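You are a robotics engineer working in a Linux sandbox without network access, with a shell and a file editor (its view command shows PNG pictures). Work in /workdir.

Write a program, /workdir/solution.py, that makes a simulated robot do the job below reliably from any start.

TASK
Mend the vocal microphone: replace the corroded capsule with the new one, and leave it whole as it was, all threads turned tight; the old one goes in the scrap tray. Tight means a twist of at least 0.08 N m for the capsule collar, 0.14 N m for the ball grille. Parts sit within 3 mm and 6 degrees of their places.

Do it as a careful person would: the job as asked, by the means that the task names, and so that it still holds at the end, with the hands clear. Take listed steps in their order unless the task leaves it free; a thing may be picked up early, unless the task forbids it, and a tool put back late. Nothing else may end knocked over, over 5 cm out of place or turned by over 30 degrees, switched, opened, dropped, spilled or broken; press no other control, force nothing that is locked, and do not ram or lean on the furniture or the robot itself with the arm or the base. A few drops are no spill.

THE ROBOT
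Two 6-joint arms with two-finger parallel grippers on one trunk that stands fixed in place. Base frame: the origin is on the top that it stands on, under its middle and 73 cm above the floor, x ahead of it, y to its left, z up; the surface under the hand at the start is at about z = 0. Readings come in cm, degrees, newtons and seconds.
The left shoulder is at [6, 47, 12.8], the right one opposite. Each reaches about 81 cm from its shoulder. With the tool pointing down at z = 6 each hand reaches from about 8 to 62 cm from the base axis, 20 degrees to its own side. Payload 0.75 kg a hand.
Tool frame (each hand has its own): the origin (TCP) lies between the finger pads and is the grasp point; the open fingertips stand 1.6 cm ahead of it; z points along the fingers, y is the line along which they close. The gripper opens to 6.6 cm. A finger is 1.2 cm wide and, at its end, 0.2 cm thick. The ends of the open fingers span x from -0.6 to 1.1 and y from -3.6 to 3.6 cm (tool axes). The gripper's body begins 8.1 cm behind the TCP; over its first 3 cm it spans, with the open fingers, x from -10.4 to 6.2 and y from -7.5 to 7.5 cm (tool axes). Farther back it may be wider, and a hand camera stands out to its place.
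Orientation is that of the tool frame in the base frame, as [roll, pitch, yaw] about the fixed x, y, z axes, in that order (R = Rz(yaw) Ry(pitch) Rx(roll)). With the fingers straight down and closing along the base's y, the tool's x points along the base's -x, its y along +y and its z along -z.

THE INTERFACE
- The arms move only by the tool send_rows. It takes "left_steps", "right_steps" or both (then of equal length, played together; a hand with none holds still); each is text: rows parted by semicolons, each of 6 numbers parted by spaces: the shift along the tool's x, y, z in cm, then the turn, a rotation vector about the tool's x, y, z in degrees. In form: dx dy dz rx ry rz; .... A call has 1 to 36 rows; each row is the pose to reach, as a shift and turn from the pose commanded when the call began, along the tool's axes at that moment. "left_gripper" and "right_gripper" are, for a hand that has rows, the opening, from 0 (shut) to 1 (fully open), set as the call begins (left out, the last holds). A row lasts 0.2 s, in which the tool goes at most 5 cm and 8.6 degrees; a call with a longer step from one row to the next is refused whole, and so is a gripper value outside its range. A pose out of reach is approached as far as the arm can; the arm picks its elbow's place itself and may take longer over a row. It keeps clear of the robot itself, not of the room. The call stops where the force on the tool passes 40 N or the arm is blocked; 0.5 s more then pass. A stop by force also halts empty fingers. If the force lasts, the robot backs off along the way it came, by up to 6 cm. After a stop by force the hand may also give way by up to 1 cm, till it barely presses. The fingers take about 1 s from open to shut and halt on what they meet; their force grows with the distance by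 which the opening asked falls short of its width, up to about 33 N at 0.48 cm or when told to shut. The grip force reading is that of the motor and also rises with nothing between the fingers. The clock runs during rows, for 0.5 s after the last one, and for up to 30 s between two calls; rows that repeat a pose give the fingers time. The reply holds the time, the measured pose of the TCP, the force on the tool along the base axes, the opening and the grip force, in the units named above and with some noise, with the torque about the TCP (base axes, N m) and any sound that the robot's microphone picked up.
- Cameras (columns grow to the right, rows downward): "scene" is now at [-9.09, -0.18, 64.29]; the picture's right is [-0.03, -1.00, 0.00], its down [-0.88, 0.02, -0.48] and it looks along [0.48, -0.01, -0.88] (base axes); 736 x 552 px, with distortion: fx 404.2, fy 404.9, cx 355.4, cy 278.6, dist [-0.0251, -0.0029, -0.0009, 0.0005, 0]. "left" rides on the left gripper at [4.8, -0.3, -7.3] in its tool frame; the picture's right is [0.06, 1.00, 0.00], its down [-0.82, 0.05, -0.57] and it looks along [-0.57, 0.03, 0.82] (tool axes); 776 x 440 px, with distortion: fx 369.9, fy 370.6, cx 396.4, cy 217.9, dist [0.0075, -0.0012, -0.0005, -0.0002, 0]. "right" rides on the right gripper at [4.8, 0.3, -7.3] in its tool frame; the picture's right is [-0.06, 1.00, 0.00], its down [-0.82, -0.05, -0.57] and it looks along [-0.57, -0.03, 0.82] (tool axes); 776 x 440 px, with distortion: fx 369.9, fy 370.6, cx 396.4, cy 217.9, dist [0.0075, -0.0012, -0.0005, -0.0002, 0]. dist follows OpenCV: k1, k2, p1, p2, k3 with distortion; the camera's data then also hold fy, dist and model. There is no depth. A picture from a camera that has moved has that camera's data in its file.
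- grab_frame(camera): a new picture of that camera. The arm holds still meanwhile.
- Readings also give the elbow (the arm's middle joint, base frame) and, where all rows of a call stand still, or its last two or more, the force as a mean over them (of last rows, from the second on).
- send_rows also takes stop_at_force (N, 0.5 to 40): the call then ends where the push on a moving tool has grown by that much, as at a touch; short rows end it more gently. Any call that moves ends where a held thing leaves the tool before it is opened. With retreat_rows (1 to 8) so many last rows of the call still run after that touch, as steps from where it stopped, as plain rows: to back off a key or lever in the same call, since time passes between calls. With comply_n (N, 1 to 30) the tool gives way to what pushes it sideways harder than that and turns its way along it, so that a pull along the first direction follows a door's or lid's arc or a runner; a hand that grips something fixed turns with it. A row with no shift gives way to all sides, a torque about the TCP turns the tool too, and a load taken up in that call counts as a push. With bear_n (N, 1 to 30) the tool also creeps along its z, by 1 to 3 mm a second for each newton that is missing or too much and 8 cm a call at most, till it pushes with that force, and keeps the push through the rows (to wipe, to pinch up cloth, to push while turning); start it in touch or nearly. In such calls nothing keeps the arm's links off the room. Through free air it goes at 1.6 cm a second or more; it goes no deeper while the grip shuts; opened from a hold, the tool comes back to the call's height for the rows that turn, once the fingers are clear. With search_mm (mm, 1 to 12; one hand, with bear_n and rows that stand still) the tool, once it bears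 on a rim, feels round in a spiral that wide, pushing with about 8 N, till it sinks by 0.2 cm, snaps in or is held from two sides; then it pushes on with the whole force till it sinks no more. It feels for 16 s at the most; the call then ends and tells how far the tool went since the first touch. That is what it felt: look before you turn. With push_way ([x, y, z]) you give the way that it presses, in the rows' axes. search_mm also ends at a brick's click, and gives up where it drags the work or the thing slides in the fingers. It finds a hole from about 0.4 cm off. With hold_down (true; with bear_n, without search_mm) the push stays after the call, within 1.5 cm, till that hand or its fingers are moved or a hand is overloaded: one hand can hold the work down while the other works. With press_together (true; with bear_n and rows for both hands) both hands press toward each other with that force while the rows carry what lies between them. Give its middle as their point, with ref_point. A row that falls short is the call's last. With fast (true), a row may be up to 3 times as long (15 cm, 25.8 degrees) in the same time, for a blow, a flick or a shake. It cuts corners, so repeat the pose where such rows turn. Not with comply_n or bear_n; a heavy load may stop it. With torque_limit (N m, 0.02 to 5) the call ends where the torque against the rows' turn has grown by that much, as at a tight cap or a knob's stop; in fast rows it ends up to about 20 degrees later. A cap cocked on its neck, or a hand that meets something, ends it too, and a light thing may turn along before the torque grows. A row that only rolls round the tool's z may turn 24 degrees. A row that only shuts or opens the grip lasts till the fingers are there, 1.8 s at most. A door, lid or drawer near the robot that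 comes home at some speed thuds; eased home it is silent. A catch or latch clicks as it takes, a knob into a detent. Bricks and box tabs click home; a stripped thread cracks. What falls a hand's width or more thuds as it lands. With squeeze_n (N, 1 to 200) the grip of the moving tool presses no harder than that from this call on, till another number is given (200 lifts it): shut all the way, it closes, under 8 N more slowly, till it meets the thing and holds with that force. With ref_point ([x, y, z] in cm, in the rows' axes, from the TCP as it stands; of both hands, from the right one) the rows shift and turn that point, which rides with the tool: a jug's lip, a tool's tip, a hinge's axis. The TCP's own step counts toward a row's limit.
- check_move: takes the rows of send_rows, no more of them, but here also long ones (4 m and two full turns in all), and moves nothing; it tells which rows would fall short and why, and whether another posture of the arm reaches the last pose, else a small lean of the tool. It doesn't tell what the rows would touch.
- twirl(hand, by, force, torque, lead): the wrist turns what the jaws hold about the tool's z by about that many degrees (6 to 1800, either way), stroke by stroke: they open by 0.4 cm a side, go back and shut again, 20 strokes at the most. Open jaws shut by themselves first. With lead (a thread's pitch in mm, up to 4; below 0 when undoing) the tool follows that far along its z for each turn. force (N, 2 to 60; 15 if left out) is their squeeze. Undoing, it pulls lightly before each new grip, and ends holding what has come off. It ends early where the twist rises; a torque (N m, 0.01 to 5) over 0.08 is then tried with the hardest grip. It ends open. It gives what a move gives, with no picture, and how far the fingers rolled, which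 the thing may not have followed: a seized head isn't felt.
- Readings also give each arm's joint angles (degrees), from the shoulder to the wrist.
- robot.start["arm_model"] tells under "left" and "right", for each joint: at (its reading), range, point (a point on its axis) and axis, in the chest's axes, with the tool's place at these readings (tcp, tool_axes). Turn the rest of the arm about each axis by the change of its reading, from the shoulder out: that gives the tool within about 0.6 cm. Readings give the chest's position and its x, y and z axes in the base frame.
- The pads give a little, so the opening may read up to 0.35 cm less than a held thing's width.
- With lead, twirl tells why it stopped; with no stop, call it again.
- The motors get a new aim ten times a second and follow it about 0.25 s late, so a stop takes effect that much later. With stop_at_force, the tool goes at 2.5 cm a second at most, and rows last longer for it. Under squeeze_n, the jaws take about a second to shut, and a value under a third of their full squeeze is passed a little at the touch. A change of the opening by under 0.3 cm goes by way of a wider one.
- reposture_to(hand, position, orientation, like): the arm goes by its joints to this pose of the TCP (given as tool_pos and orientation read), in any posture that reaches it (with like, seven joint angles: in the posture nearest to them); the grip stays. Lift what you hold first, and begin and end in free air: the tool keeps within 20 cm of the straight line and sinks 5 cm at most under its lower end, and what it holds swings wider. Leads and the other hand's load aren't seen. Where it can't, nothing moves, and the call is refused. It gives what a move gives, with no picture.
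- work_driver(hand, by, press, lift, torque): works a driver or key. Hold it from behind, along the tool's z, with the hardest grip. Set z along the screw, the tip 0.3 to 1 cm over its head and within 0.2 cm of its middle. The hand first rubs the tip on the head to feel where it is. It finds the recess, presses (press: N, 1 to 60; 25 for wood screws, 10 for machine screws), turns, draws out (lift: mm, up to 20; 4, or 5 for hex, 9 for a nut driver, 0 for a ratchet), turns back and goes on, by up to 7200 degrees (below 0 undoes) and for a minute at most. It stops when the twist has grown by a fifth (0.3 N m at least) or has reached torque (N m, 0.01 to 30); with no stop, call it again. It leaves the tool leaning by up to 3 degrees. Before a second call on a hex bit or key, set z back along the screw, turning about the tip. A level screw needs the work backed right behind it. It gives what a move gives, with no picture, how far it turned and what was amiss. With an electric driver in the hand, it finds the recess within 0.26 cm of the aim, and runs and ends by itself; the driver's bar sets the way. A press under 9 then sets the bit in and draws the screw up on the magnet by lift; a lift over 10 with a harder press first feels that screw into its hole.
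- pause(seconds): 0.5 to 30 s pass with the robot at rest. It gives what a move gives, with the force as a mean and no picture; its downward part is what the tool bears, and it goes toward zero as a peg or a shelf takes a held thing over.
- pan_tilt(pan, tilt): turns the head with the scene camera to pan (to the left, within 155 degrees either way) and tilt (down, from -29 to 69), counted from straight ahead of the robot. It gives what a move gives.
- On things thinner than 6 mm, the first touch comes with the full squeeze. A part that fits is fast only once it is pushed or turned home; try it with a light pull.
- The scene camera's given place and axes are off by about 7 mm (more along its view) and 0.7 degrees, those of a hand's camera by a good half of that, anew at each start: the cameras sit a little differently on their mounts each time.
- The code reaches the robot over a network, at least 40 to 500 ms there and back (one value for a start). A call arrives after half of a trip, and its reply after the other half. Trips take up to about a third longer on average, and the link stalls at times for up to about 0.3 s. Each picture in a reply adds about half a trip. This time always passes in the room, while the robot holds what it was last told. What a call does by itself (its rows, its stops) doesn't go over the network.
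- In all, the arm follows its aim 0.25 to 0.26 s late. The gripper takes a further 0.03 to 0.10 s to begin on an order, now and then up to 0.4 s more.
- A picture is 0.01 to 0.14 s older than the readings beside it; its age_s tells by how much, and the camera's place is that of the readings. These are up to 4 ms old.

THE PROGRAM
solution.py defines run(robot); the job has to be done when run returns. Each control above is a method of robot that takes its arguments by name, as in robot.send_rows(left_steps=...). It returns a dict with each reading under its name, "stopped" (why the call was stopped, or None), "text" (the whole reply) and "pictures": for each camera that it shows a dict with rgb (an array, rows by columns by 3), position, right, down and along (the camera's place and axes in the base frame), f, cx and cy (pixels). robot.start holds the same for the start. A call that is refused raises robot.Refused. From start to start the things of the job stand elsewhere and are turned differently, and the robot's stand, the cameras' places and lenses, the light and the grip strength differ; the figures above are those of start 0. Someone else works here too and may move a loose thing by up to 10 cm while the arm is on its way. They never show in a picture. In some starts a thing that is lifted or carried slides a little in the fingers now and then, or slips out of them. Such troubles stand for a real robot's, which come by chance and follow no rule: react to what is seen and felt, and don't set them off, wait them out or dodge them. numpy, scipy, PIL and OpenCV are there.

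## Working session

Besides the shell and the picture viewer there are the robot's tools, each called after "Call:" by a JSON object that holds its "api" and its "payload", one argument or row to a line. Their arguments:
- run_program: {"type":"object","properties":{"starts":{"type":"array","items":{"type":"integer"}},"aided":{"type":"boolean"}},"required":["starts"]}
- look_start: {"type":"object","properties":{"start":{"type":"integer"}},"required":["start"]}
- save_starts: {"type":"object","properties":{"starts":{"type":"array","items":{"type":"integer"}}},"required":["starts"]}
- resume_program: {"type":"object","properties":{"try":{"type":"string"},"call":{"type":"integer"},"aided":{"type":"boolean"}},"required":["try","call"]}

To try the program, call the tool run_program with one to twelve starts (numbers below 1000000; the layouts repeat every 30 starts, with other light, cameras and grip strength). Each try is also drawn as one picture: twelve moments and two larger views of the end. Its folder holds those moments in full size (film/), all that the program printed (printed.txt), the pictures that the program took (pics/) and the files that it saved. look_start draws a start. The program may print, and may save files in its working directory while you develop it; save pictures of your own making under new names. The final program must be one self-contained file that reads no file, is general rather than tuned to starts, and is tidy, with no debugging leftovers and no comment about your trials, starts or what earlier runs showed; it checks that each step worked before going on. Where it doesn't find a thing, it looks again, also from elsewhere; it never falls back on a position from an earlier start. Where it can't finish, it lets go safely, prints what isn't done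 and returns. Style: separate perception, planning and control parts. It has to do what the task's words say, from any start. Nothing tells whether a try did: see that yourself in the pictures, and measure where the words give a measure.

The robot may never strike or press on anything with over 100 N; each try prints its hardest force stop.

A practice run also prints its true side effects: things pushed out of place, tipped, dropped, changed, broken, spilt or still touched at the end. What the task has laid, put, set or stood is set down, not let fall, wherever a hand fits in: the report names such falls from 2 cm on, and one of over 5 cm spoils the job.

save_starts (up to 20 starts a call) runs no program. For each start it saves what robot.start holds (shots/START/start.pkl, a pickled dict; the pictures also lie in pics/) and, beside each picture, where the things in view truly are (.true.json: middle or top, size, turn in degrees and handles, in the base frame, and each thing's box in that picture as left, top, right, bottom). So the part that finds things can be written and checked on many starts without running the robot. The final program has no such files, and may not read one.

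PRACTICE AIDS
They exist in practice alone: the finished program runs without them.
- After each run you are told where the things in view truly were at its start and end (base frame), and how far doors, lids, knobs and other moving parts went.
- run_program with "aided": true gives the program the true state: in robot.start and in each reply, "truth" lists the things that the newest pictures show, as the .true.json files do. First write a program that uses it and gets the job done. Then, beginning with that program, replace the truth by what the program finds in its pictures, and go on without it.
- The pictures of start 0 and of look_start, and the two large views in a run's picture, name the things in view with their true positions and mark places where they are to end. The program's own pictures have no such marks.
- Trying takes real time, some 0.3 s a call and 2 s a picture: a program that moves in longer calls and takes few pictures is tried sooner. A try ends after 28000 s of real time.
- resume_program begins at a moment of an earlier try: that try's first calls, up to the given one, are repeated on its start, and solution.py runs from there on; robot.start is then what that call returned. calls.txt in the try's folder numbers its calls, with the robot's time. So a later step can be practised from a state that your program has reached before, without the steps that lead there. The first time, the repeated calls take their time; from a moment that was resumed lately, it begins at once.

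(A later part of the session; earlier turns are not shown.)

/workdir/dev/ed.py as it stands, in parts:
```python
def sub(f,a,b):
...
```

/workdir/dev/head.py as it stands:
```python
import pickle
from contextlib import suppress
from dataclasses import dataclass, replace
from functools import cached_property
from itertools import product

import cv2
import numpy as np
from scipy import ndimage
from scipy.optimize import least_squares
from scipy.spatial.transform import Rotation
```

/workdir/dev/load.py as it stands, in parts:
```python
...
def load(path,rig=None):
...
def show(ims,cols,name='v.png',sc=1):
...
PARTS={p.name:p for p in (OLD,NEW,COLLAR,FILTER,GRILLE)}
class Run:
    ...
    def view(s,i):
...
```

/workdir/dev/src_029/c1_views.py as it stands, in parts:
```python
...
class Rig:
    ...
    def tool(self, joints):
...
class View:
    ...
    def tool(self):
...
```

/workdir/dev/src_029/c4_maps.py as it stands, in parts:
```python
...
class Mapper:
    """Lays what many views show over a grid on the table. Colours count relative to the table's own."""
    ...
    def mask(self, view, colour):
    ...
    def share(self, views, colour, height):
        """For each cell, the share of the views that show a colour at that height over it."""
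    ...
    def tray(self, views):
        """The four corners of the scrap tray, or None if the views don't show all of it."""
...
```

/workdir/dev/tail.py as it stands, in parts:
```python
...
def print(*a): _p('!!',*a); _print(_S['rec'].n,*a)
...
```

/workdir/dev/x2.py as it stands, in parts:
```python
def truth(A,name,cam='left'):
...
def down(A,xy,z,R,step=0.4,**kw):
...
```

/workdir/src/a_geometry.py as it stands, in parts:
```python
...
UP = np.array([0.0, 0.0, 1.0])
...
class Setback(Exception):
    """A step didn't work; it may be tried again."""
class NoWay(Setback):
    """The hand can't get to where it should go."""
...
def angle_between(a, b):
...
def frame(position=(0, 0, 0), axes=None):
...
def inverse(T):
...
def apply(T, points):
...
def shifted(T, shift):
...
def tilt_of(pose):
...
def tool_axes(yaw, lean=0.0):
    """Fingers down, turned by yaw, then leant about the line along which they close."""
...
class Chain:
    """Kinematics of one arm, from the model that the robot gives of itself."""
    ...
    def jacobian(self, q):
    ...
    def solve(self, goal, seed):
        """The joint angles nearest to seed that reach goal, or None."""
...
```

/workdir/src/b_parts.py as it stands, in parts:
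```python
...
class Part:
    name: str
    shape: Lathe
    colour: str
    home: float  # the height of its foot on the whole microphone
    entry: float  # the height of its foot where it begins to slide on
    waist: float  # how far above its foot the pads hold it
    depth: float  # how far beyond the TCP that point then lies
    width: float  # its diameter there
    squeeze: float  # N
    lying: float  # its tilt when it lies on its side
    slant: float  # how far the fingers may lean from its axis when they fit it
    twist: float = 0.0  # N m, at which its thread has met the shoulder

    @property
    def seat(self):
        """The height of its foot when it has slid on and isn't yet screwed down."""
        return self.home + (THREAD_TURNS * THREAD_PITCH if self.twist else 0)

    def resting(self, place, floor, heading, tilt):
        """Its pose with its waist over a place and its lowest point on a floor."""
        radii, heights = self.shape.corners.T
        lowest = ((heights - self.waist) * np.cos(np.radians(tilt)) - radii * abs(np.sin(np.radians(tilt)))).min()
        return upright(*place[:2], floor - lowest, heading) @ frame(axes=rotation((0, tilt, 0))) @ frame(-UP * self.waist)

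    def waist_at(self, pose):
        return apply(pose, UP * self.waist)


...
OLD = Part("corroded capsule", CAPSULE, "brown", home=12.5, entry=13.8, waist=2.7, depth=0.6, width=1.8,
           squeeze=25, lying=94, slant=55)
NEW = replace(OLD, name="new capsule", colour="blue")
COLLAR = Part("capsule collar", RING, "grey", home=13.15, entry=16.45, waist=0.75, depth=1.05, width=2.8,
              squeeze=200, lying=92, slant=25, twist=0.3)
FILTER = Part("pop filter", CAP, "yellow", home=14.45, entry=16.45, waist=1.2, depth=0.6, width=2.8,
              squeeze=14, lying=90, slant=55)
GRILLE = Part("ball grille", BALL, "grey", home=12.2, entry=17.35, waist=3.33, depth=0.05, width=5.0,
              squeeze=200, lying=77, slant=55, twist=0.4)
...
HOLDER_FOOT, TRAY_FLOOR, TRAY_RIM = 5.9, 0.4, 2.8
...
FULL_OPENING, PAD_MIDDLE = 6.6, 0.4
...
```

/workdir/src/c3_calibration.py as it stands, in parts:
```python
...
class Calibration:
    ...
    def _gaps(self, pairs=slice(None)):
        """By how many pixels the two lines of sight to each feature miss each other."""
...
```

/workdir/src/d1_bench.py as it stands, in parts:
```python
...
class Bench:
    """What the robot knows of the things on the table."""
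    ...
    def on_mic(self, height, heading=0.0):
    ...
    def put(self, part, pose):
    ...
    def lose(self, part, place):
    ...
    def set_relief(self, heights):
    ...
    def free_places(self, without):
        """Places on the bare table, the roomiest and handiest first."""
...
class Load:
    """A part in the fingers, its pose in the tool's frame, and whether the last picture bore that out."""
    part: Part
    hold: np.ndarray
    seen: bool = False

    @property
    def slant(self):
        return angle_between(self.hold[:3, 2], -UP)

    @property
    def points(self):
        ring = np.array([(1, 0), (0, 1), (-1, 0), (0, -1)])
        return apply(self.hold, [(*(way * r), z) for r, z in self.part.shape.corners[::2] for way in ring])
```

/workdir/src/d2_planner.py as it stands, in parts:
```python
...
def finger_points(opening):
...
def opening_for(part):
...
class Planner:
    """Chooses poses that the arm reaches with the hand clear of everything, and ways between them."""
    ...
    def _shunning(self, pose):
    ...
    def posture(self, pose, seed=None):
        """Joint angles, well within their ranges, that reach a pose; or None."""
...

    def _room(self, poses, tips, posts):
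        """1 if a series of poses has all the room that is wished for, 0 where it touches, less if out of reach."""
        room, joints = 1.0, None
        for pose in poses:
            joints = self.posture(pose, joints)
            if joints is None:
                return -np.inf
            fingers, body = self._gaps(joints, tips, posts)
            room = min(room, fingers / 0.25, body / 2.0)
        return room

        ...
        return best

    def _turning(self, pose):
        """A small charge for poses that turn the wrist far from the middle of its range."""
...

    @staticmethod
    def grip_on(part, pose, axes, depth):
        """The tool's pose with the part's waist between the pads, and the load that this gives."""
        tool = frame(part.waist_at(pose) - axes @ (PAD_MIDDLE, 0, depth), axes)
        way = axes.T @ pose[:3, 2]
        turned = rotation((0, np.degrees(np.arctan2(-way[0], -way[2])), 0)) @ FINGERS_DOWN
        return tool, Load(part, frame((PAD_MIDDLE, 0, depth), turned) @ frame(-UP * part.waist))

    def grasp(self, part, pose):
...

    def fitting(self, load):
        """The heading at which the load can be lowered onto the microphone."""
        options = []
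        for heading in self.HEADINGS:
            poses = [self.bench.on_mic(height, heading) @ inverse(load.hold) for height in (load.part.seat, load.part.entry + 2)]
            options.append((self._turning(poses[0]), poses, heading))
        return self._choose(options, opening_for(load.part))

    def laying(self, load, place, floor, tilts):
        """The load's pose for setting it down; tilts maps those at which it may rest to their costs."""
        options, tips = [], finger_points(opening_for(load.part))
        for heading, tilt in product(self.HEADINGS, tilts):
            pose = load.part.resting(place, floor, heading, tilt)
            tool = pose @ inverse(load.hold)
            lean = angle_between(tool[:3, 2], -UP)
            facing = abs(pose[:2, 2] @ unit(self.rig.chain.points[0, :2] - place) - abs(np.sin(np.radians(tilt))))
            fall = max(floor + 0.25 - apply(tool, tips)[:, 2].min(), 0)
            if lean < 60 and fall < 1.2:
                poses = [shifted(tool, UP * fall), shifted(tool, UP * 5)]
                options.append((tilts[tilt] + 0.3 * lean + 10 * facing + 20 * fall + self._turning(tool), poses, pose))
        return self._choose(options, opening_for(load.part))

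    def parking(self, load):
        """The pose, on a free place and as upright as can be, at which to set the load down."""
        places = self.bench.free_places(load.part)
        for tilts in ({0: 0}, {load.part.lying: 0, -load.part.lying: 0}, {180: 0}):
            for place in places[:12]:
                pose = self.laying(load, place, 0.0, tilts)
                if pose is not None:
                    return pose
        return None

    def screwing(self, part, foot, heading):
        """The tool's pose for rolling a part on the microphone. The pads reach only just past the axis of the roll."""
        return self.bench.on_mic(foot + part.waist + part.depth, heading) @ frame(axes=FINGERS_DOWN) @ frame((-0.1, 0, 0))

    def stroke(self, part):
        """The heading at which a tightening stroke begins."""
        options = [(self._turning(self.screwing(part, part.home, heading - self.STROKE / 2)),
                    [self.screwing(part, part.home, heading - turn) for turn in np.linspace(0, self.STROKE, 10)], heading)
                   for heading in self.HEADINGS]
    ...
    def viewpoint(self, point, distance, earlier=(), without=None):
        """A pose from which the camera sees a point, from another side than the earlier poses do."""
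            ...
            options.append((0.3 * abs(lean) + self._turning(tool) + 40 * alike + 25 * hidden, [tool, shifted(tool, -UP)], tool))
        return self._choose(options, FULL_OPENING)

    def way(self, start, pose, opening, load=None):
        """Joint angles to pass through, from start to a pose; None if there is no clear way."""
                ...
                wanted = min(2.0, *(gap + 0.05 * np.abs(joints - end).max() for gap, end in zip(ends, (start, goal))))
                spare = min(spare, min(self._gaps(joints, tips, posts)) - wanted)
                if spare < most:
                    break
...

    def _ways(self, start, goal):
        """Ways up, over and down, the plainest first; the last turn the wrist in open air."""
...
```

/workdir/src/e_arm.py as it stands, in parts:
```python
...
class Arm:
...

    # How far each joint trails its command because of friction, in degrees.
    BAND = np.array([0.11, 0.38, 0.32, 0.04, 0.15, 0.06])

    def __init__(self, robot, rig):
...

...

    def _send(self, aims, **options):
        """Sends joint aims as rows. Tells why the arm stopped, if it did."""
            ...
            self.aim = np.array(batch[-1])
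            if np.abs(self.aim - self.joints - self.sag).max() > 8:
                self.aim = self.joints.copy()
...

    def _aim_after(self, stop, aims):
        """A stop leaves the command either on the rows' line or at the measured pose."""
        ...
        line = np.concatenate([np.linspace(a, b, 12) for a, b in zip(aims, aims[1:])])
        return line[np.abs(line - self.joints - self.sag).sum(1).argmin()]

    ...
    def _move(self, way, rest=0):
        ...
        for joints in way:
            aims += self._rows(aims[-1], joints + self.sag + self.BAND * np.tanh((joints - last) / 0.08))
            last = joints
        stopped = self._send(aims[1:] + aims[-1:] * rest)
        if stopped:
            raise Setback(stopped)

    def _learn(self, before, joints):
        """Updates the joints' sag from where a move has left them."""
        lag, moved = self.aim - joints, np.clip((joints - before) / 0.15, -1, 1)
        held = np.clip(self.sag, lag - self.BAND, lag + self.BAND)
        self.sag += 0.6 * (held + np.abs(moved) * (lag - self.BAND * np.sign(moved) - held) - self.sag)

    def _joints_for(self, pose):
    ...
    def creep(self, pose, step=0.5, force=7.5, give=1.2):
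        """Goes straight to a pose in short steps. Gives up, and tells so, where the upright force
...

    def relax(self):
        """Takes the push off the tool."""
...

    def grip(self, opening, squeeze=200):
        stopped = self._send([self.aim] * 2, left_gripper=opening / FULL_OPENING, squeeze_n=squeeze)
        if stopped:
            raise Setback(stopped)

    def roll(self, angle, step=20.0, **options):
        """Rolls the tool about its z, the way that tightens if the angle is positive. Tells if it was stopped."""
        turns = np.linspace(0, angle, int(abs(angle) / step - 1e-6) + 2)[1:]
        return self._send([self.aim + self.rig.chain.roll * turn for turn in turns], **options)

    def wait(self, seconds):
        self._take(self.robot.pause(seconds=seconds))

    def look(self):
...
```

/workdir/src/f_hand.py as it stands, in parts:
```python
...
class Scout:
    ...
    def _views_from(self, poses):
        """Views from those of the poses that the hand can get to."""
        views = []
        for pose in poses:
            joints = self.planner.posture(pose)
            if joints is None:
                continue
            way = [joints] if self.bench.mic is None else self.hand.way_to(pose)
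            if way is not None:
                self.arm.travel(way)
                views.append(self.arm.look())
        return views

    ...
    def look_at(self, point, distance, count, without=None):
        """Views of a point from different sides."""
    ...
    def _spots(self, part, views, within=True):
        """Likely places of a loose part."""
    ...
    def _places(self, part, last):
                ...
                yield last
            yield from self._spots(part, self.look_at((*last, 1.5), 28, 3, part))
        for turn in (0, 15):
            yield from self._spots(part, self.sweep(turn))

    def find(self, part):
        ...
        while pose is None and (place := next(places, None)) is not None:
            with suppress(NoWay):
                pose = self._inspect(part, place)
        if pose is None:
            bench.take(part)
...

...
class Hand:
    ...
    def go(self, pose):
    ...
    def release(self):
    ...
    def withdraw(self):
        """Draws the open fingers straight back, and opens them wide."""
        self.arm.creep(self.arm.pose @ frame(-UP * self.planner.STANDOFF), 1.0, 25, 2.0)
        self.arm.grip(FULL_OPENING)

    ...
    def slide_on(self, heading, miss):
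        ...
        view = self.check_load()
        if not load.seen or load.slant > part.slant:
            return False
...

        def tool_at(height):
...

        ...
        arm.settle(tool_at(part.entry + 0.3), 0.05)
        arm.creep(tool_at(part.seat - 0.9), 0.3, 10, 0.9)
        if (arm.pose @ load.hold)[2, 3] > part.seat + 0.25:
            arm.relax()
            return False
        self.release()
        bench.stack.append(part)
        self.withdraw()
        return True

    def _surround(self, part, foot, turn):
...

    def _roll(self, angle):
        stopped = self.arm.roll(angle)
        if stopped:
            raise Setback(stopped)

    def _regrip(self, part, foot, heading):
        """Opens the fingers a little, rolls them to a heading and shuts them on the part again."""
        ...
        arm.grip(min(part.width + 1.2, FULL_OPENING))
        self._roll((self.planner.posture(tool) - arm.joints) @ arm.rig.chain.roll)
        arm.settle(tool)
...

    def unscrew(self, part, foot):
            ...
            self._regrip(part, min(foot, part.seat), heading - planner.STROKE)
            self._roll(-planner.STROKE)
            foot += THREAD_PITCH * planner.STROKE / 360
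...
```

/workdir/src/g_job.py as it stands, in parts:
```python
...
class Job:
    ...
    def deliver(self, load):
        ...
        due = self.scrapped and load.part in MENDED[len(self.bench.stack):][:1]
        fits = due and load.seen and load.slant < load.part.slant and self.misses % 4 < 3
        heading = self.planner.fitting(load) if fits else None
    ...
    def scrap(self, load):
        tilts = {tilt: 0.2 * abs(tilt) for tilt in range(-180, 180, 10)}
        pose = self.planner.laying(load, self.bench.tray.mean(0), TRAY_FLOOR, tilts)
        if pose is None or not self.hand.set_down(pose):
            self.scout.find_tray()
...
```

```bash
cd /workdir && cat >> dev/load.py <<'E'
def bench_of(R):
    b=Bench(); b.mic=R.mic; b.tray=R.L['tray']; b.set_relief(R.L['relief']); return b
def joints_at(R,n):
    l=[l for l in R.L['log'] if l[0]<=n][-1]; return np.array(l[5])[Chain.JOINTS]
E
cat > dev/t25.py <<'E'
exec(open('/workdir/dev/load.py').read())
R=Run('/workdir/runs/030_start25'); b=bench_of(R); b.lumps=[np.array([11.5,18.])]; P=Planner(R.rig,b); b.lose(NEW,np.array([12.5,0.]))
q=joints_at(R,30); print(q,R.rig.tool(q)[:3,3])
v1=P.viewpoint(np.array([12.5,0,1.5]),19,[],NEW); print(v1[:3,3],v1[:3,2],P.posture(v1)); 
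v2=P.viewpoint(np.array([12.5,0,1.5]),19,[v1],NEW); print(v2[:3,3],v2[:3,2],P.posture(v2))
q1=P.posture(v1); q2=P.posture(v2); print(P.way(q1,v2,6.6))
tips,posts=finger_points(6.6),b.posts()
print(P._gaps(q1,tips,posts),P._gaps(q2,tips,posts))
for w in P._ways(q1,q2):
    print(len(w),[round(min(min(P._gaps(j,tips,posts)) for j in np.linspace(a,c,12)),1) for a,c in zip(w,w[1:])])
print(b.posts()[:12])
rel=R.L['relief']; im=cv2.applyColorMap((rel[::-1,::-1]*9).astype(np.uint8),cv2.COLORMAP_JET); cv2.imwrite('dev/v.png',cv2.resize(im,None,fx=4,fy=4,interpolation=0))
E
python3 dev/t25.py; ls runs/030_start25/film | head -3
```

```text
[ 78.3  13.5  73.4   0.5  92.3 155.6] [14.72  5.12 22.35]
[ 9.44 -2.31 10.46] [ 0.  0. -1.] [ 86.    29.17  71.86   0.69  77.88 113.61]
[17.57 -2.39  9.47] [-0.18  0.1  -0.98] [  73.57   39.57   56.53    8.87   91.52 -139.02]
None
(np.float64(1.3268683943246682), np.float64(2.079606545600295)) (np.float64(2.639541677020906), np.float64(3.0689406793177145))
2 [np.float64(-0.7)]
4 [np.float64(1.3), np.float64(-1.1), np.float64(1.1)]
2 [np.float64(-0.7)]
4 [np.float64(1.3), np.float64(-1.1), np.float64(1.1)]
4 [np.float64(1.3), np.float64(-0.5), np.float64(2.6)]
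6 [np.float64(1.3), np.float64(1.3), np.float64(-1.0), np.float64(1.5), np.float64(2.6)]
6 [np.float64(1.3), np.float64(1.3), np.float64(0.6), np.float64(2.7), np.float64(2.6)]
8 [np.float64(1.3), np.float64(1.3), np.float64(1.3), np.float64(0.3), np.float64(2.8), np.float64(2.7), np.float64(2.6)]
7 [np.float64(1.3), np.float64(1.3), np.float64(1.3), np.float64(3.3), np.float64(2.6), np.float64(2.6)]
9 [np.float64(1.3), np.float64(1.3), np.float64(1.3), np.float64(1.3), np.float64(3.3), np.float64(3.3), np.float64(2.6), np.float64(2.6)]
7 [np.float64(1.3), np.float64(1.3), np.float64(1.3), np.float64(1.3), np.float64(3.2), np.float64(2.6)]
9 [np.float64(1.3), np.float64(1.3), np.float64(1.3), np.float64(1.3), np.float64(1.3), np.float64(3.3), np.float64(3.2), np.float64(2.6)]
8 [np.float64(1.3), np.float64(1.3), np.float64(1.3), np.float64(1.3), np.float64(3.3), np.float64(2.6), np.float64(2.6)]
10 [np.float64(1.3), np.float64(1.3), np.float64(1.3), np.float64(1.3), np.float64(1.3), np.float64(3.3), np.float64(3.3), np.float64(2.6), np.float64(2.6)]
8 [np.float64(1.3), np.float64(1.3), np.float64(1.3), np.float64(1.3), np.float64(1.3), np.float64(3.0), np.float64(2.6)]
9 [np.float64(1.3), np.float64(1.3), np.float64(1.3), np.float64(1.3), np.float64(1.3), np.float64(1.3), np.float64(3.0), np.float64(2.6)]
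4 [np.float64(-0.7), np.float64(5.2), np.float64(-0.8)]
6 [np.float64(1.3), np.float64(-0.7), np.float64(5.2), np.float64(-0.9), np.float64(1.1)]
4 [np.float64(-0.7), np.float64(5.2), np.float64(-0.8)]
6 [np.float64(1.3), np.float64(-0.7), np.float64(5.2), np.float64(-0.9), np.float64(1.1)]
6 [np.float64(1.3), np.float64(-0.7), np.float64(5.2), np.float64(-0.5), np.float64(2.6)]
8 [np.float64(1.3), np.float64(1.3), np.float64(-0.7), np.float64(5.2), np.float64(-0.8), np.float64(1.5), np.float64(2.6)]
8 [np.float64(1.3), np.float64(1.3), np.float64(-0.4), np.float64(8.9), np.float64(0.3), np.float64(2.7), np.float64(2.6)]
10 [np.float64(1.3), np.float64(1.3), np.float64(1.3), np.float64(-0.4), np.float64(8.9), np.float64(0.1), np.float64(2.8), np.float64(2.7), np.float64(2.6)]
9 [np.float64(1.3), np.float64(1.3), np.float64(1.3), np.float64(9.5), np.float64(3.3), np.float64(3.3), np.float64(2.6), np.float64(2.6)]
11 [np.float64(1.3), np.float64(1.3), np.float64(1.3), np.float64(1.3), np.float64(9.5), np.float64(2.8), np.float64(3.3), np.float64(3.3), np.float64(2.6), np.float64(2.6)]
9 [np.float64(1.3), np.float64(1.3), np.float64(1.3), np.float64(1.3), np.float64(9.4), np.float64(2.8), np.float64(3.2), np.float64(2.6)]
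11 [np.float64(1.3), np.float64(1.3), np.float64(1.3), np.float64(1.3), np.float64(1.3), np.float64(9.4), np.float64(3.3), np.float64(3.3), np.float64(3.2), np.float64(2.6)]
10 [np.float64(1.3), np.float64(1.3), np.float64(1.3), np.float64(1.3), np.float64(9.4), np.float64(3.4), np.float64(3.3), np.float64(2.6), np.float64(2.6)]
12 [np.float64(1.3), np.float64(1.3), np.float64(1.3), np.float64(1.3), np.float64(1.3), np.float64(9.4), np.float64(3.3), np.float64(3.3), np.float64(3.3), np.float64(2.6), np.float64(2.6)]
10 [np.float64(1.3), np.float64(1.3), np.float64(1.3), np.float64(1.3), np.float64(1.3), np.float64(9.5), np.float64(2.7), np.float64(3.0), np.float64(2.6)]
11 [np.float64(1.3), np.float64(1.3), np.float64(1.3), np.float64(1.3), np.float64(1.3), np.float64(1.3), np.float64(9.5), np.float64(2.7), np.float64(3.0), np.float64(2.6)]
[[  0.     0.     3.    70.  ]
 [ 14.68   5.12   3.2    4.6 ]
 [ 14.68   5.12   1.9   12.2 ]
 [ 14.68   5.12   1.55  13.  ]
 [ 14.68   5.12   1.1   13.8 ]
 [ 14.68   5.12   1.04  16.45]
 [ 14.68   5.12   1.4   14.44]
 [ 14.68   5.12   1.4   17.35]
 [ 14.68   5.12   2.61  18.06]
 [ 12.5    0.     2.77   4.95]
 [ 11.5   18.     3.2    2.6 ]
 [ 10.8  -16.4    0.5    2.8 ]]
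00_0s.png
01_47s.png
02_93s.png
```

```bash
cd /workdir && cat > dev/t17.py <<'E'
exec(open('/workdir/dev/load.py').read())
R=Run('/workdir/runs/030_start17'); b=bench_of(R); P=Planner(R.rig,b); b.stack=[]
for place,h in (((26.3,28.6),150),((7.3,15.4),75),((10,22),90)):
  pose=NEW.resting(place,0,h,94); b.put(NEW,pose); print(pose[:3,2])
  tips,posts=finger_points(3.6),b.posts(NEW)
  for heading in (h,h+180):
    for lean in (-48,-42,-36,-30,30,36,42,48):
      for depth in (1.0,1.2):
        axes=tool_axes(heading,lean); tool,load=P.grip_on(NEW,pose,axes,depth)
        if load.slant>80: continue
        q=P.posture(tool); q2=P.posture(tool@frame(-UP*6))
        print(heading,lean,depth,'%.0f'%load.slant,q,q2 is not None,None if q is None else np.array(P._gaps(q,tips,posts)))
E
python3 dev/t17.py | head -40; grep -n "Setback" runs/030_start17/trace.txt | head
```

```text
[-0.86  0.5  -0.07]
150 30 1.0 64 None True None
150 30 1.2 64 None True None
150 36 1.0 58 None False None
150 36 1.2 58 None False None
150 42 1.0 52 None False None
150 42 1.2 52 None False None
150 48 1.0 46 None False None
150 48 1.2 46 None False None
330 -48 1.0 46 None False None
330 -48 1.2 46 None False None
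330 -42 1.0 52 None False None
330 -42 1.2 52 None False None
330 -36 1.0 58 None True None
330 -36 1.2 58 None True None
330 -30 1.0 64 None True None
330 -30 1.2 64 None True None
[ 0.26  0.96 -0.07]
75 30 1.0 64 [ 79.01  -4.19 147.18  59.74  12.66 100.92] True [0.17 3.93]
75 30 1.2 64 [ 78.89  -4.72 147.25  58.45  12.97 102.16] True [0.34 3.86]
75 36 1.0 58 [ 76.72  -3.87 150.98  95.79  13.55  63.19] True [0.15 3.21]
75 36 1.2 58 [ 76.56  -4.44 151.1   94.12  13.62  64.78] True [0.32 3.14]
75 42 1.0 52 [ 74.26  -2.31 154.44 120.75  19.99  36.08] True [0.15 1.48]
75 42 1.2 52 [ 74.04  -2.9  154.61 119.55  19.89  37.17] True [0.3  1.63]
75 48 1.0 46 [ 71.66   0.73 157.43 133.41  29.52  20.68] False [ 0.15 -0.26]
75 48 1.2 46 [ 71.38   0.15 157.64 132.59  29.36  21.34] False [ 0.29 -0.13]
255 -48 1.0 46 [  72.62   -0.58  156.37  131.54   27.65 -156.12] False [0.15 2.01]
255 -48 1.2 46 [  72.35   -1.16  156.57  130.69   27.51 -155.41] False [0.29 2.14]
255 -42 1.0 52 [  75.17   -3.05  153.19  117.41   18.67 -139.47] True [0.15 3.03]
255 -42 1.2 52 [  74.97   -3.62  153.35  116.16   18.6  -138.32] True [0.3  3.18]
255 -36 1.0 58 [  77.58   -4.12  149.59   90.45   13.06 -110.53] True [0.15 4.03]
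255 -36 1.2 58 [  77.43   -4.67  149.71   88.82   13.17 -108.97] True [0.32 4.19]
255 -30 1.0 64 [ 79.8   -4.04 145.68  55.14  13.1  -73.68] True [0.17 4.87]
255 -30 1.2 64 [ 79.69  -4.55 145.76  54.02  13.42 -72.6 ] True [0.34 4.93]
[ 0.    1.   -0.07]
90 30 1.0 64 None True None
90 30 1.2 64 None True None
90 36 1.0 58 None False None
90 36 1.2 58 None False None
90 42 1.0 52 None False None
606:1942 !! Setback: stopped in row 1 (left hand): the held thing left the tool; the commanded pose is now the measured one
721:2269 !! Setback: stopped in row 10 (left hand): the held thing left the tool; the commanded pose is now the measured one
789:2469 !! Setback: stopped in row 1 (left hand): the held thing left the tool; the commanded pose is now the measured one
```

```bash
cd /workdir && cat dev/ed.py && cp -r src /tmp/src_030 && python3 - <<'E'
exec(open('dev/ed.py').read())
# arm: load-dependent shoulder
sub('e_arm.py','''    # How far each joint trails its command because of friction, in degrees.
    BAND = np.array([0.11, 0.38, 0.32, 0.04, 0.15, 0.06])
''','''    # How far each joint trails its command because of friction, in degrees; and how that, and
    # the joint's sag, grow as the upper arm leans out.
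    BAND = np.array([0.09, 0.45, 0.32, 0.04, 0.15, 0.06])
    BAND_GROWTH, SAG_GROWTH = np.eye(6)[1] * 0.42, np.eye(6)[1] * -1.05
''')
sub('e_arm.py','''    def _send(self, aims, **options):''','''    def _sag(self, joints):
        return self.sag + self.SAG_GROWTH * np.sin(np.radians(joints[1]))

    def _band(self, joints):
        return self.BAND + self.BAND_GROWTH * np.sin(np.radians(joints[1]))

    def _send(self, aims, **options):''')
sub('e_arm.py',"np.abs(self.aim - self.joints - self.sag).max() > 8","np.abs(self.aim - self.joints - self._sag(self.joints)).max() > 8")
sub('e_arm.py',"np.abs(line - self.joints - self.sag)","np.abs(line - self.joints - self._sag(self.joints))")
sub('e_arm.py',"joints + self.sag + self.BAND * np.tanh((joints - last) / 0.08))","joints + self._sag(joints) + self._band(joints) * np.tanh((joints - last) / 0.08))")
sub('e_arm.py','''        lag, moved = self.aim - joints, np.clip((joints - before) / 0.15, -1, 1)
        held = np.clip(self.sag, lag - self.BAND, lag + self.BAND)
        self.sag += 0.6 * (held + np.abs(moved) * (lag - self.BAND * np.sign(moved) - held) - self.sag)
''','''        lag, band = self.aim - joints - self._sag(joints), self._band(joints)
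        moved, held = np.clip((joints - before) / 0.15, -1, 1), np.clip(0, lag - band, lag + band)
        self.sag += 0.6 * (held + np.abs(moved) * (lag - band * np.sign(moved) - held))
''')
sub('e_arm.py','''    def relax(self):''','''    def wiggle(self, radius):
        """Circles the tool twice, keeping its push, so that what it presses down can find its way."""
        times = np.linspace(0, 1, 30)
        offsets = radius * np.clip(4 * np.minimum(times, 1 - times), 0, 1) * np.exp(4j * np.pi * times)
        steps = np.linalg.solve(self.rig.chain.jacobian(self.joints)[1], np.eye(6)[:, :2] @ [offsets.real, offsets.imag])
        self._insist(self._send(self.aim + steps.T))

    def relax(self):''')
sub('e_arm.py','''        stopped = self._send(aims[1:] + aims[-1:] * rest)
        if stopped:
            raise Setback(stopped)
''','''        self._insist(self._send(aims[1:] + aims[-1:] * rest))
''')
sub('e_arm.py','''        stopped = self._send([self.aim] * 2, left_gripper=opening / FULL_OPENING, squeeze_n=squeeze)
        if stopped:
            raise Setback(stopped)
''','''        self._insist(self._send([self.aim] * 2, left_gripper=opening / FULL_OPENING, squeeze_n=squeeze))
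''')
sub('e_arm.py','''    def _aim_after(self''','''    @staticmethod
    def _insist(stopped):
        if stopped:
            raise Setback(stopped)

    def _aim_after(self''')
sub('e_arm.py','''    def roll(self, angle, step=20.0, **options):
        """Rolls the tool about its z, the way that tightens if the angle is positive. Tells if it was stopped."""
        turns = np.linspace(0, angle, int(abs(angle) / step - 1e-6) + 2)[1:]
        return self._send([self.aim + self.rig.chain.roll * turn for turn in turns], **options)
''','''    def roll(self, angle, step=20.0, **options):
        """Rolls the tool about its z, the way that tightens if the angle is positive. Tells if it was stopped."""
        turns = np.linspace(0, angle, int(abs(angle) / step - 1e-6) + 2)[1:]
        return self._send([self.aim + self.rig.chain.roll * turn for turn in turns], **options)

    def roll_freely(self, angle):
        self._insist(self.roll(angle))
''')
sub('f_hand.py','''    def _roll(self, angle):
        stopped = self.arm.roll(angle)
        if stopped:
            raise Setback(stopped)

''','')
sub('f_hand.py',"self._roll((self.planner","arm.roll_freely((self.planner")
sub('f_hand.py',"self._roll(-planner.STROKE)","arm.roll_freely(-planner.STROKE)")
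# withdraw tolerant of the reach limit
sub('f_hand.py','''        self.arm.creep(self.arm.pose @ frame(-UP * self.planner.STANDOFF), 1.0, 25, 2.0)
''','''        poses = [self.arm.pose @ frame(-UP * way) for way in np.arange(self.planner.STANDOFF, 0.5, -1)]
        for pose in poses:
            if self.planner.posture(pose, self.arm.joints) is not None:
                self.arm.creep(pose, 1.0, 25, 2.0)
                break
''')
sub('f_hand.py','''        arm.creep(tool_at(part.seat - 0.9), 0.3, 10, 0.9)
        if (arm.pose @ load.hold)[2, 3] > part.seat + 0.25:
            arm.relax()
            return False
        self.release()
        bench.stack.append(part)
        self.withdraw()
        return True
''','''        if not self._press_home(tool_at(part.seat)):
            arm.relax()
            return False
        self.release()
        bench.stack.append(part)
        self.withdraw()
        return True

    def _press_home(self, seated):
        """Pushes the load lightly down, and wiggles it where it catches. Tells if the tool got to its pose."""
        arm, goal = self.arm, shifted(seated, -UP * 0.9)
        for radius in (0, 0.25, 0.35, 0.45):
            if radius:
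                arm.wiggle(radius)
                goal[:2, 3] = arm.pose[:2, 3]
            arm.creep(goal, 0.3, 10, 0.9)
            if arm.pose[2, 3] < seated[2, 3] + 0.25:
                return True
        return False
''')
sub('f_hand.py','''        views = []
        for _ in range(count):
            self.hand.go(self.planner.viewpoint(np.array(point), distance, [view.tool for view in views], without))
            views.append(self.arm.look())
        return views
''','''        views = []
        for _ in range(count + 4):
            with suppress(NoWay):
                self.hand.go(self.planner.viewpoint(np.array(point), distance, [view.tool for view in views], without))
                views.append(self.arm.look())
            if len(views) == count:
                return views
        raise NoWay("there is no clear way to a good view")
''')
sub('f_hand.py','''            yield from self._spots(part, self.look_at((*last, 1.5), 28, 3, part))
''','''            with suppress(NoWay):
                yield from self._spots(part, self.look_at((*last, 1.5), 28, 3, part))
''')
sub('f_hand.py',"if not load.seen or load.slant > part.slant:","if not load.fit_to_mount:")
sub('g_job.py',"fits = due and load.seen and load.slant < load.part.slant and self.misses % 4 < 3","fits = due and load.fit_to_mount and self.misses % 4 < 3")
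sub('d1_bench.py','''    @property
    def points(self):''','''    @property
    def fit_to_mount(self):
        return self.seen and self.slant < 75

    @property
    def points(self):''')
s=open('src/b_parts.py').read()
s=s.replace("    slant: float  # how far the fingers may lean from its axis when they fit it\n","").replace(", slant=55","").replace(", slant=25","")
open('src/b_parts.py','w').write(s)
# planner
s=open('src/d2_planner.py').read()
a=s.index("    def _room(self"); b=s.index("    def _turning(")
s=s[:a]+'''    def _charge(self, poses, tips, posts, finger_room):
        """The charge on a series of poses for lack of room and for a stretched arm; infinite if it can't be done."""
        room, elbow, joints = 1.0, 50.0, None
        for pose in poses:
            joints = self.posture(pose, joints)
            if joints is None:
                return np.inf
            fingers, body = self._gaps(joints, tips, posts)
            room, elbow = min(room, fingers / finger_room, body / 2.0), min(elbow, joints[2])
        return 60 * (1 - room) + 50 - elbow if room > 0.1 else np.inf

    def _choose(self, options, opening, without=None, finger_room=0.25):
        """Of options (cost, poses, result), the result that is cheapest with all charges."""
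        tips, posts = finger_points(opening), self.bench.posts(without)
        best, least = None, np.inf
        for cost, poses, result in sorted(options, key=lambda option: option[0]):
            if cost >= least:
                break
            cost += self._charge(poses, tips, posts, finger_room) + self._shunning(poses[0])
            if cost < least:
                best, least, self.chosen = result, cost, poses[0]
        return best

'''+s[b:]
a=s.index("    def fitting(self"); b=s.index("    def screwing(")
s=s[:a]+'''    def fitting(self, load):
        """The heading at which the load can be lowered onto the microphone."""
        options = []
        for heading in self.HEADINGS:
            seated = self.bench.on_mic(load.part.seat, heading) @ inverse(load.hold)
            poses = [seated, shifted(seated, UP * (load.part.entry + 2 - load.part.seat)), seated @ frame(-UP * self.STANDOFF)]
            options.append((self._turning(seated), poses, heading))
        return self._choose(options, opening_for(load.part))

    def _layings(self, load, place, floor, tilts):
        """Options for the load's pose as it is set down; tilts maps those at which it may rest to their costs."""
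        tips = finger_points(opening_for(load.part))
        for heading, tilt in product(self.HEADINGS, tilts):
            pose = load.part.resting(place, floor, heading, tilt)
            tool = pose @ inverse(load.hold)
            lean = angle_between(tool[:3, 2], -UP)
            fall = max(floor + 0.25 - apply(tool, tips)[:, 2].min(), 0)
            if lean < 60 and fall < 1.2:
                poses = [shifted(tool, UP * fall), shifted(tool, UP * 5), tool @ frame(-UP * self.STANDOFF)]
                yield tilts[tilt] + 0.3 * lean + 20 * fall + self._turning(tool), poses, pose

    def scrapping(self, load):
        """The pose at which to lay the load in the tray."""
        tilts = {tilt: 0.2 * abs(tilt) for tilt in range(-180, 180, 10)}
        return self._choose(self._layings(load, self.bench.tray.mean(0), TRAY_FLOOR, tilts), opening_for(load.part))

    def parking(self, load):
        """The pose, on a free place and as upright as can be, at which to set the load down."""
        part, places = load.part, self.bench.free_places(load.part)
        for tilts, place in product(({0: 0}, {part.lying: 0, -part.lying: 0}, {180: 0}), places[:12]):
            options = [(cost + self._next_slant(part, pose), poses, pose)
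                       for cost, poses, pose in self._layings(load, place, 0.0, tilts)]
            pose = self._choose(options, opening_for(part))
            if pose is not None:
                return pose
        return None

    def _next_slant(self, part, pose):
        """How far the fingers will have to lean from the axis of a part that is laid on its side."""
        if abs(pose[2, 2]) > 0.8:
            return 0.0
        grasp = self.grasp(part, pose)
        return np.inf if grasp is None else angle_between(grasp[0][:, 2], -pose[:3, 2])

'''+s[b:]
open('src/d2_planner.py','w').write(s)
sub('d2_planner.py',"        return self._choose(options, FULL_OPENING)","        return self._choose(options, FULL_OPENING, finger_room=2.0)")
sub('d2_planner.py','''                spare = min(spare, min(self._gaps(joints, tips, posts)) - wanted)
''','''                gap = min(self._gaps(joints, tips, posts))
                spare = min(spare, (gap - wanted) * (0.4 if gap > 1 else 1))
''')
sub('g_job.py','''        tilts = {tilt: 0.2 * abs(tilt) for tilt in range(-180, 180, 10)}
        pose = self.planner.laying(load, self.bench.tray.mean(0), TRAY_FLOOR, tilts)
''','''        pose = self.planner.scrapping(load)
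''')
E
cat > dev/t_pl2.py <<'E'
exec(open('/workdir/dev/load.py').read())
for n in (1,15,17,22,25,27,5):
    R=Run(f'/workdir/runs/030_start{n}'); b=bench_of(R); P=Planner(R.rig,b); b.stack=[]
    for g in (PARTS['ball grille'],COLLAR,FILTER): pass
    _,L=P.grip_on(OLD,b.on_mic(12.5),tool_axes(0),0.6); t=time.time(); p=P.scrapping(L); T=p@inverse(L.hold)
    print(n,'mic',b.mic,'tray',b.tray.mean(0),'tilt %.0f'%tilt_of(p),P.posture(T),'%.1fs'%(time.time()-t))
    for part,stack in ((NEW,[]),(COLLAR,[NEW]),(FILTER,[NEW,COLLAR]),(GRILLE,[NEW,COLLAR,FILTER])):
        b.stack=stack; out=[]
        for lean in (0,48,-48,65,-65):
            _,L=P.grip_on(part,b.on_mic(12.5),tool_axes(0,lean),part.depth if not lean else max(part.depth,1.0)); h=P.fitting(L)
            out.append(None if h is None else (h,int(P.posture(b.on_mic(part.seat,h)@inverse(L.hold))[2])))
        _,L=P.grip_on(part,part.resting((20,20),0,0,part.lying),tool_axes(0,0),1.2); t=time.time(); p=P.parking(L)
        print('    ',part.name,out,'park',None if p is None else (p[:3,3],p[:3,2],round(P._next_slant(part,p))),'%.1fs'%(time.time()-t))
E
python3 dev/t_pl2.py
```

```text
def sub(f,a,b):
    f='/workdir/src/'+f if '/' not in f else f
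    s=open(f).read(); assert s.count(a)==1,(f,s.count(a),a); open(f,'w').write(s.replace(a,b))
1 mic [15.89  5.39] tray [ 18.3  -10.15] tilt 10 [78.01 46.01 54.71  3.12 69.44  1.96] 0.5s
     new capsule [(-75, 83), (30, 97), (-75, 127), (150, 122), (-90, 137)] park (array([21.69, 18.  ,  1.15]), array([-1.  , -0.  , -0.07]), 46) 5.2s
     capsule collar [(-75, 84), (45, 108), (-75, 128), (150, 122), (-90, 138)] park (array([19.72, 18.19,  1.4 ]), array([-0.97, -0.26, -0.03]), 44) 2.5s
     pop filter [(-75, 83), (0, 74), (-75, 126), (150, 121), (-90, 137)] park (array([20.2, 18. ,  1.4]), array([-1., -0.,  0.]), 42) 2.9s
     ball grille [(-75, 83), (0, 74), (-75, 126), (150, 121), (-90, 137)] park (array([22.13, 18.84,  1.89]), array([-0.94, -0.25,  0.22]), 29) 1.8s
15 mic [13.81  4.5 ] tray [ 16.28 -12.37] tilt 20 [80.82 42.7  63.44 -5.34 52.79  5.9 ] 0.7s
     new capsule [(-75, 82), (30, 99), (-75, 126), (60, 125), (-90, 137)] park (array([22.69, 16.  ,  1.15]), array([-1.  , -0.  , -0.07]), 46) 6.5s
     capsule collar [(-75, 83), (45, 110), (-75, 127), (60, 126), (-90, 138)] park (array([20.75, 16.  ,  1.4 ]), array([-1.  , -0.  , -0.03]), 44) 3.5s
     pop filter [(-75, 82), (30, 98), (-75, 126), (60, 125), (-90, 137)] park (array([21.16, 15.69,  1.4 ]), array([-0.97,  0.26,  0.  ]), 42) 4.5s
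     ball grille [(-75, 82), (30, 98), (-75, 125), (60, 125), (-90, 137)] park (array([23.24, 16.  ,  1.89]), array([-0.97, -0.  ,  0.22]), 29) 2.9s
17 mic [19.34 10.5 ] tray [18.   -4.75] tilt 0 [76.92 41.78 61.75  3.56 72.98  0.94] 0.1s
     new capsule [(-75, 93), (0, 81), (-75, 133), (165, 122), (-60, 144)] park (array([29.69, 21.  ,  1.15]), array([-1.  , -0.  , -0.07]), 46) 6.6s
     capsule collar [(-75, 93), (0, 82), (-60, 134), (165, 123), (-60, 145)] park (array([27.75, 21.  ,  1.4 ]), array([-1.  , -0.  , -0.03]), 44) 3.5s
     pop filter [(-75, 92), (0, 80), (-75, 132), (165, 122), (-60, 144)] park (array([28.2, 21. ,  1.4]), array([-1., -0.,  0.]), 42) 4.2s
     ball grille [(-75, 93), (0, 80), (-75, 132), (165, 122), (-60, 143)] park (array([30.24, 21.  ,  1.89]), array([-0.97, -0.  ,  0.22]), 29) 2.7s
22 mic [18.98 -0.54] tray [ 22.75 -18.25] tilt 40 [ 79.23  48.73  59.71 -25.07  35.49  30.99] 1.6s
     new capsule [(-75, 62), (15, 64), (-75, 114), (45, 97), (-60, 124)] park (array([27.69, 11.  ,  1.15]), array([-1.  , -0.  , -0.07]), 46) 5.8s
     capsule collar [(-75, 63), (15, 65), (-75, 115), (45, 97), (-60, 125)] park (array([25.75, 11.  ,  1.4 ]), array([-1.  , -0.  , -0.03]), 44) 2.7s
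     pop filter [(-75, 61), (15, 63), (-75, 113), (30, 82), (-60, 124)] park (array([26.2, 11. ,  1.4]), array([-1., -0.,  0.]), 42) 3.0s
     ball grille [(-75, 62), (15, 63), (-75, 113), (15, 64), (-60, 124)] park (array([28.24, 11.  ,  1.89]), array([-0.97, -0.  ,  0.22]), 29) 2.2s
25 mic [14.68  5.12] tray [ 15.71 -12.24] tilt 20 [81.38 42.07 64.54 -2.05 52.51  5.21] 0.8s
     new capsule [(-75, 84), (30, 99), (-75, 127), (60, 125), (-90, 138)] park (array([15.33, 19.35,  1.15]), array([-0.86, -0.5 , -0.07]), 46) 5.3s
     capsule collar [(-75, 85), (45, 110), (-90, 127), (60, 126), (-90, 139)] park (array([13.65, 18.37,  1.4 ]), array([-0.87, -0.5 , -0.03]), 44) 2.0s
     pop filter [(-75, 83), (30, 98), (-75, 127), (60, 125), (-90, 138)] park (array([14.04, 18.6 ,  1.4 ]), array([-0.87, -0.5 ,  0.  ]), 42) 2.1s
     ball grille [(-75, 84), (30, 98), (-75, 126), (60, 125), (-90, 137)] park (array([ 9.87, 18.84,  1.89]), array([ 0.94, -0.25,  0.22]), 29) 1.7s
27 mic [20.33  9.89] tray [13.16 -2.42] tilt 0 [81.69 34.9  74.98 -0.64 72.14 12.43] 0.1s
     new capsule [(-75, 91), (30, 99), (-75, 132), (45, 113), (-90, 140)] park (array([27.6 , 22.7 ,  1.15]), array([-0.96, -0.26, -0.07]), 46) 4.5s
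     capsule collar [(-75, 92), (30, 100), (-75, 133), (45, 114), (-90, 141)] park (array([24.47, 21.47,  1.4 ]), array([ 0.71,  0.71, -0.03]), 44) 2.0s
     pop filter [(-75, 91), (30, 98), (-75, 131), (45, 113), (-90, 140)] park (array([24.15, 21.15,  1.4 ]), array([0.71, 0.71, 0.  ]), 42) 2.3s
     ball grille [(-75, 91), (30, 98), (-75, 131), (45, 113), (-90, 140)] park (array([22.71, 19.71,  1.89]), array([0.69, 0.69, 0.22]), 29) 1.6s
5 mic [20.09  0.3 ] tray [ 24.42 -10.02] tilt 20 [ 76.74  46.42  56.15 -14.67  64.31  52.48] 0.8s
     new capsule [(-75, 64), (15, 64), (-75, 115), (60, 109), (-60, 125)] park (array([34.9 ,  0.1 ,  1.15]), array([-0.71,  0.71, -0.07]), 46) 9.0s
     capsule collar [(-75, 65), (15, 65), (-75, 116), (60, 109), (-60, 126)] park (array([33.53,  2.53,  1.4 ]), array([-0.71, -0.71, -0.03]), 74) 6.1s
     pop filter [(-75, 63), (15, 63), (-75, 114), (60, 108), (-60, 125)] park (array([33.85,  2.85,  1.4 ]), array([-0.71, -0.71,  0.  ]), 72) 6.7s
     ball grille [(-75, 63), (30, 78), (-75, 114), (60, 108), (-60, 125)] park (array([35.29, -0.29,  1.89]), array([-0.69,  0.69,  0.22]), 29) 4.9s
```

```bash
cd /workdir && python3 - <<'E'
exec(open('dev/ed.py').read())
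sub('d2_planner.py','''        return np.inf if grasp is None else angle_between(grasp[0][:, 2], -pose[:3, 2])
''','''        slant = np.inf if grasp is None else angle_between(grasp[0][:, 2], -pose[:3, 2])
        return slant if slant < Load.MOST_SLANT - 8 else np.inf
''')
sub('d1_bench.py',"        return self.seen and self.slant < 75","        return self.seen and self.slant < self.MOST_SLANT")
sub('d1_bench.py',"    seen: bool = False\n","    seen: bool = False\n\n    MOST_SLANT = 75\n")
E
cat > dev/t_holds.py <<'E'
exec(open('/workdir/dev/load.py').read())
for path in sorted(glob.glob('/workdir/runs/030*')+glob.glob('/workdir/runs/029*')):
    R=Run(path); m=Mapper.__new__(Mapper); m.wood=R.L['wood']; out=[]
    for l in open(path+'/trace.txt'):
        if l.split()[1]=='find_tray':
            c=int(l.split()[0]); ids=[i for i,v in enumerate(R.L['views']) if c<v['call']<=c+4]; V=[R.view(i) for i in ids]
            if len(V)<2: continue
            tray=m.tray(V)
            if tray is None: out.append('no tray'); continue
            inner = tray.mean(0) + 0.75 * (tray - tray.mean(0)); inside = np.zeros(m.GRID.shape[:2], np.uint8)
            cv2.fillConvexPoly(inside, np.round((inner - m.GRID[0, 0]) / m.CELL).astype(np.int32)[:, ::-1], 1)
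            t=V[0].truth.get('corroded capsule')
            out.append((c,float(((m.share(V, "red", TRAY_FLOOR + 1) < 0.3) * inside).sum() * .25),t and (t['centre'][2],t['tilt'])))
    print(path[-7:],out)
E
python3 dev/t_holds.py
```

```text
_start0 []
_start3 []
_start8 []
_start1 [(264, 0.0, None), (311, 3.25, (2.4, 0)), (367, 3.5, (2.4, 0)), (816, 3.5, (2.4, 0))]
start15 [(257, 0.0, None), 'no tray', (357, 5.5, (1.4, 95)), (743, 4.5, (1.4, 95))]
start16 [(246, 0.0, None), (294, 4.75, (1.4, 94)), (709, 5.0, (1.4, 94))]
start17 [(268, 0.0, None), (315, 3.25, (2.4, 0))]
start20 [(277, 0.0, (14.5, 0)), (329, 4.5, (1.4, 95))]
start21 [(243, 0.0, None), (292, 3.75, (2.4, 0)), (666, 4.0, (2.4, 0))]
start22 [(288, 0.0, None), (342, 5.75, (1.4, 95)), 'no tray']
start25 [(358, 0.0, None), (408, 3.75, (2.4, 0))]
start27 [(277, 0.0, (14.5, 0)), (328, 4.0, (2.4, 0)), (813, 3.75, (2.4, 0))]
_start5 ['no tray', (762, 4.75, (1.4, 95))]
```

```bash
cd /workdir && grep -n -A3 find_tray runs/030_start22/trace.txt runs/030_start5/trace.txt | cut -c1-120 | grep -v creep; cat > dev/t_tray.py <<'E'
exec(open('/workdir/dev/load.py').read())
ims=[]
for path,k in (('/workdir/runs/030_start22',-1),('/workdir/runs/030_start5',0)):
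    R=Run(path); m=Mapper.__new__(Mapper); m.wood=R.L['wood']
    c=[int(l.split()[0]) for l in open(path+'/trace.txt') if l.split()[1]=='find_tray'][k]
    V=[R.view(i) for i,v in enumerate(R.L['views']) if c<v['call']<=c+4]
    for v in V: ims+=[v.rgb,np.dstack([m.mask(v,'red')*255]*3).astype(np.uint8)]
show(ims,4,sc=.5)
E
python3 dev/t_tray.py
```

```text
runs/030_start22/trace.txt:48: 288  find_tray
runs/030_start22/trace.txt-49- 292  pick corroded [18.98 -0.54 12.5 ]z[0. 0. 1.]
runs/030_start22/trace.txt-50- 294   find_again corroded [19.   -0.55 12.5 ]z[0. 0. 1.] sup 0.73 err[ 0.1  -0.3  -0.02] 
--
runs/030_start22/trace.txt:63: 342   find_tray
runs/030_start22/trace.txt-64- 346   holds -> True 0.0s
runs/030_start22/trace.txt-65- 346 take new
runs/030_start22/trace.txt-66- 346  pick new [24.24  4.97  1.13]z[-0.32  0.95 -0.06]
--
runs/030_start22/trace.txt:180: 771  find_tray
runs/030_start22/trace.txt-181- 771   sweep
runs/030_start22/trace.txt-182- 793  holds -> True 0.0s
runs/030_start22/trace.txt-183- 793 stand_back
--
runs/030_start5/trace.txt:49: 275  find_tray
runs/030_start5/trace.txt-50- 280  pick corroded [20.09  0.3  12.5 ]z[0. 0. 1.]
runs/030_start5/trace.txt-51- 282   find_again corroded [20.12  0.29 12.5 ]z[0. 0. 1.] sup 0.78 err[-0.03  0.19 -0.03] t
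--
runs/030_start5/trace.txt:64: 330   find_tray
runs/030_start5/trace.txt-65- 334    sweep
runs/030_start5/trace.txt-66- 356   holds -> True 0.1s
runs/030_start5/trace.txt-67- 356 take new
--
runs/030_start5/trace.txt:167: 762  find_tray
runs/030_start5/trace.txt-168- 764   sweep
runs/030_start5/trace.txt-169- 784  holds -> True 0.0s
runs/030_start5/trace.txt-170- 784 stand_back
```

View /workdir/dev/v.png

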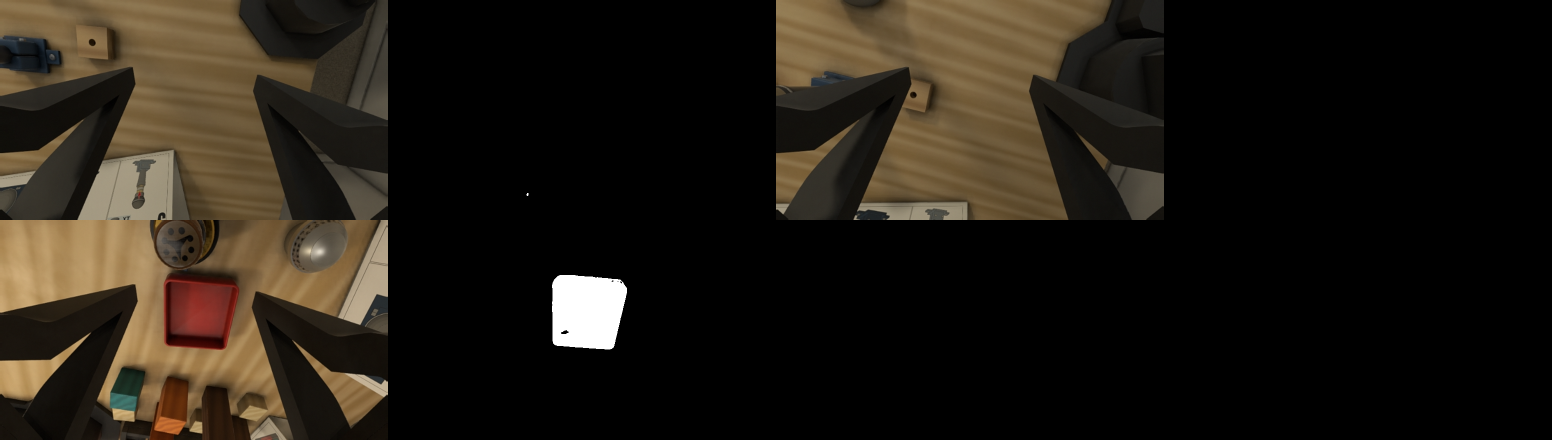

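```bash
cd /workdir && cat > dev/t_tray.py <<'E'
exec(open('/workdir/dev/load.py').read())
ims=[]
for path,c in (('/workdir/runs/030_start5',330),('/workdir/runs/030_start15',300)):
    R=Run(path); m=Mapper.__new__(Mapper); m.wood=R.L['wood']
    V=[R.view(i) for i,v in enumerate(R.L['views']) if c<v['call']<=c+4]
    for v in V: ims+=[v.rgb,np.dstack([m.mask(v,'red')*255,v.clear*80,v.clear*0]).astype(np.uint8)]
show(ims,4,sc=.5)
for n,c in ((22,771),(5,764),(25,32)):
    R=Run(f'/workdir/runs/030_start{n}'); b=bench_of(R); P=Planner(R.rig,b); q=joints_at(R,c); E=[]
    for _ in range(2):
        v=P.viewpoint(np.array([*b.tray.mean(0),1.]),26,E); w=P.way(q,v,6.6); print(n,v[:3,3],P.posture(v),w and len(w)); E.append(v); q=P.posture(v)
E
python3 dev/t_tray.py
```

```text
22 [ 14.87 -11.33  14.37] [ 83.88  47.57  32.65 -11.21  90.79  36.55] None
22 [22.07 -7.79 14.37] [ 72.4   37.87  50.41  -0.1   80.71 -19.43] 4
5 [14.21 -8.02 14.  ] [85.54 40.85 45.31 -9.93 89.77 70.62] 1
5 [31.26 -2.17 14.  ] [ 58.64  40.98  45.07  12.95  91.03 -75.41] None
25 [15.04 -5.12 16.12] [ 80.14  37.46  46.75   0.64  94.77 -12.24] 2
25 [22.39 -4.62 14.31] [ 68.34  35.52  54.45  11.64  84.24 -69.42] 1
```

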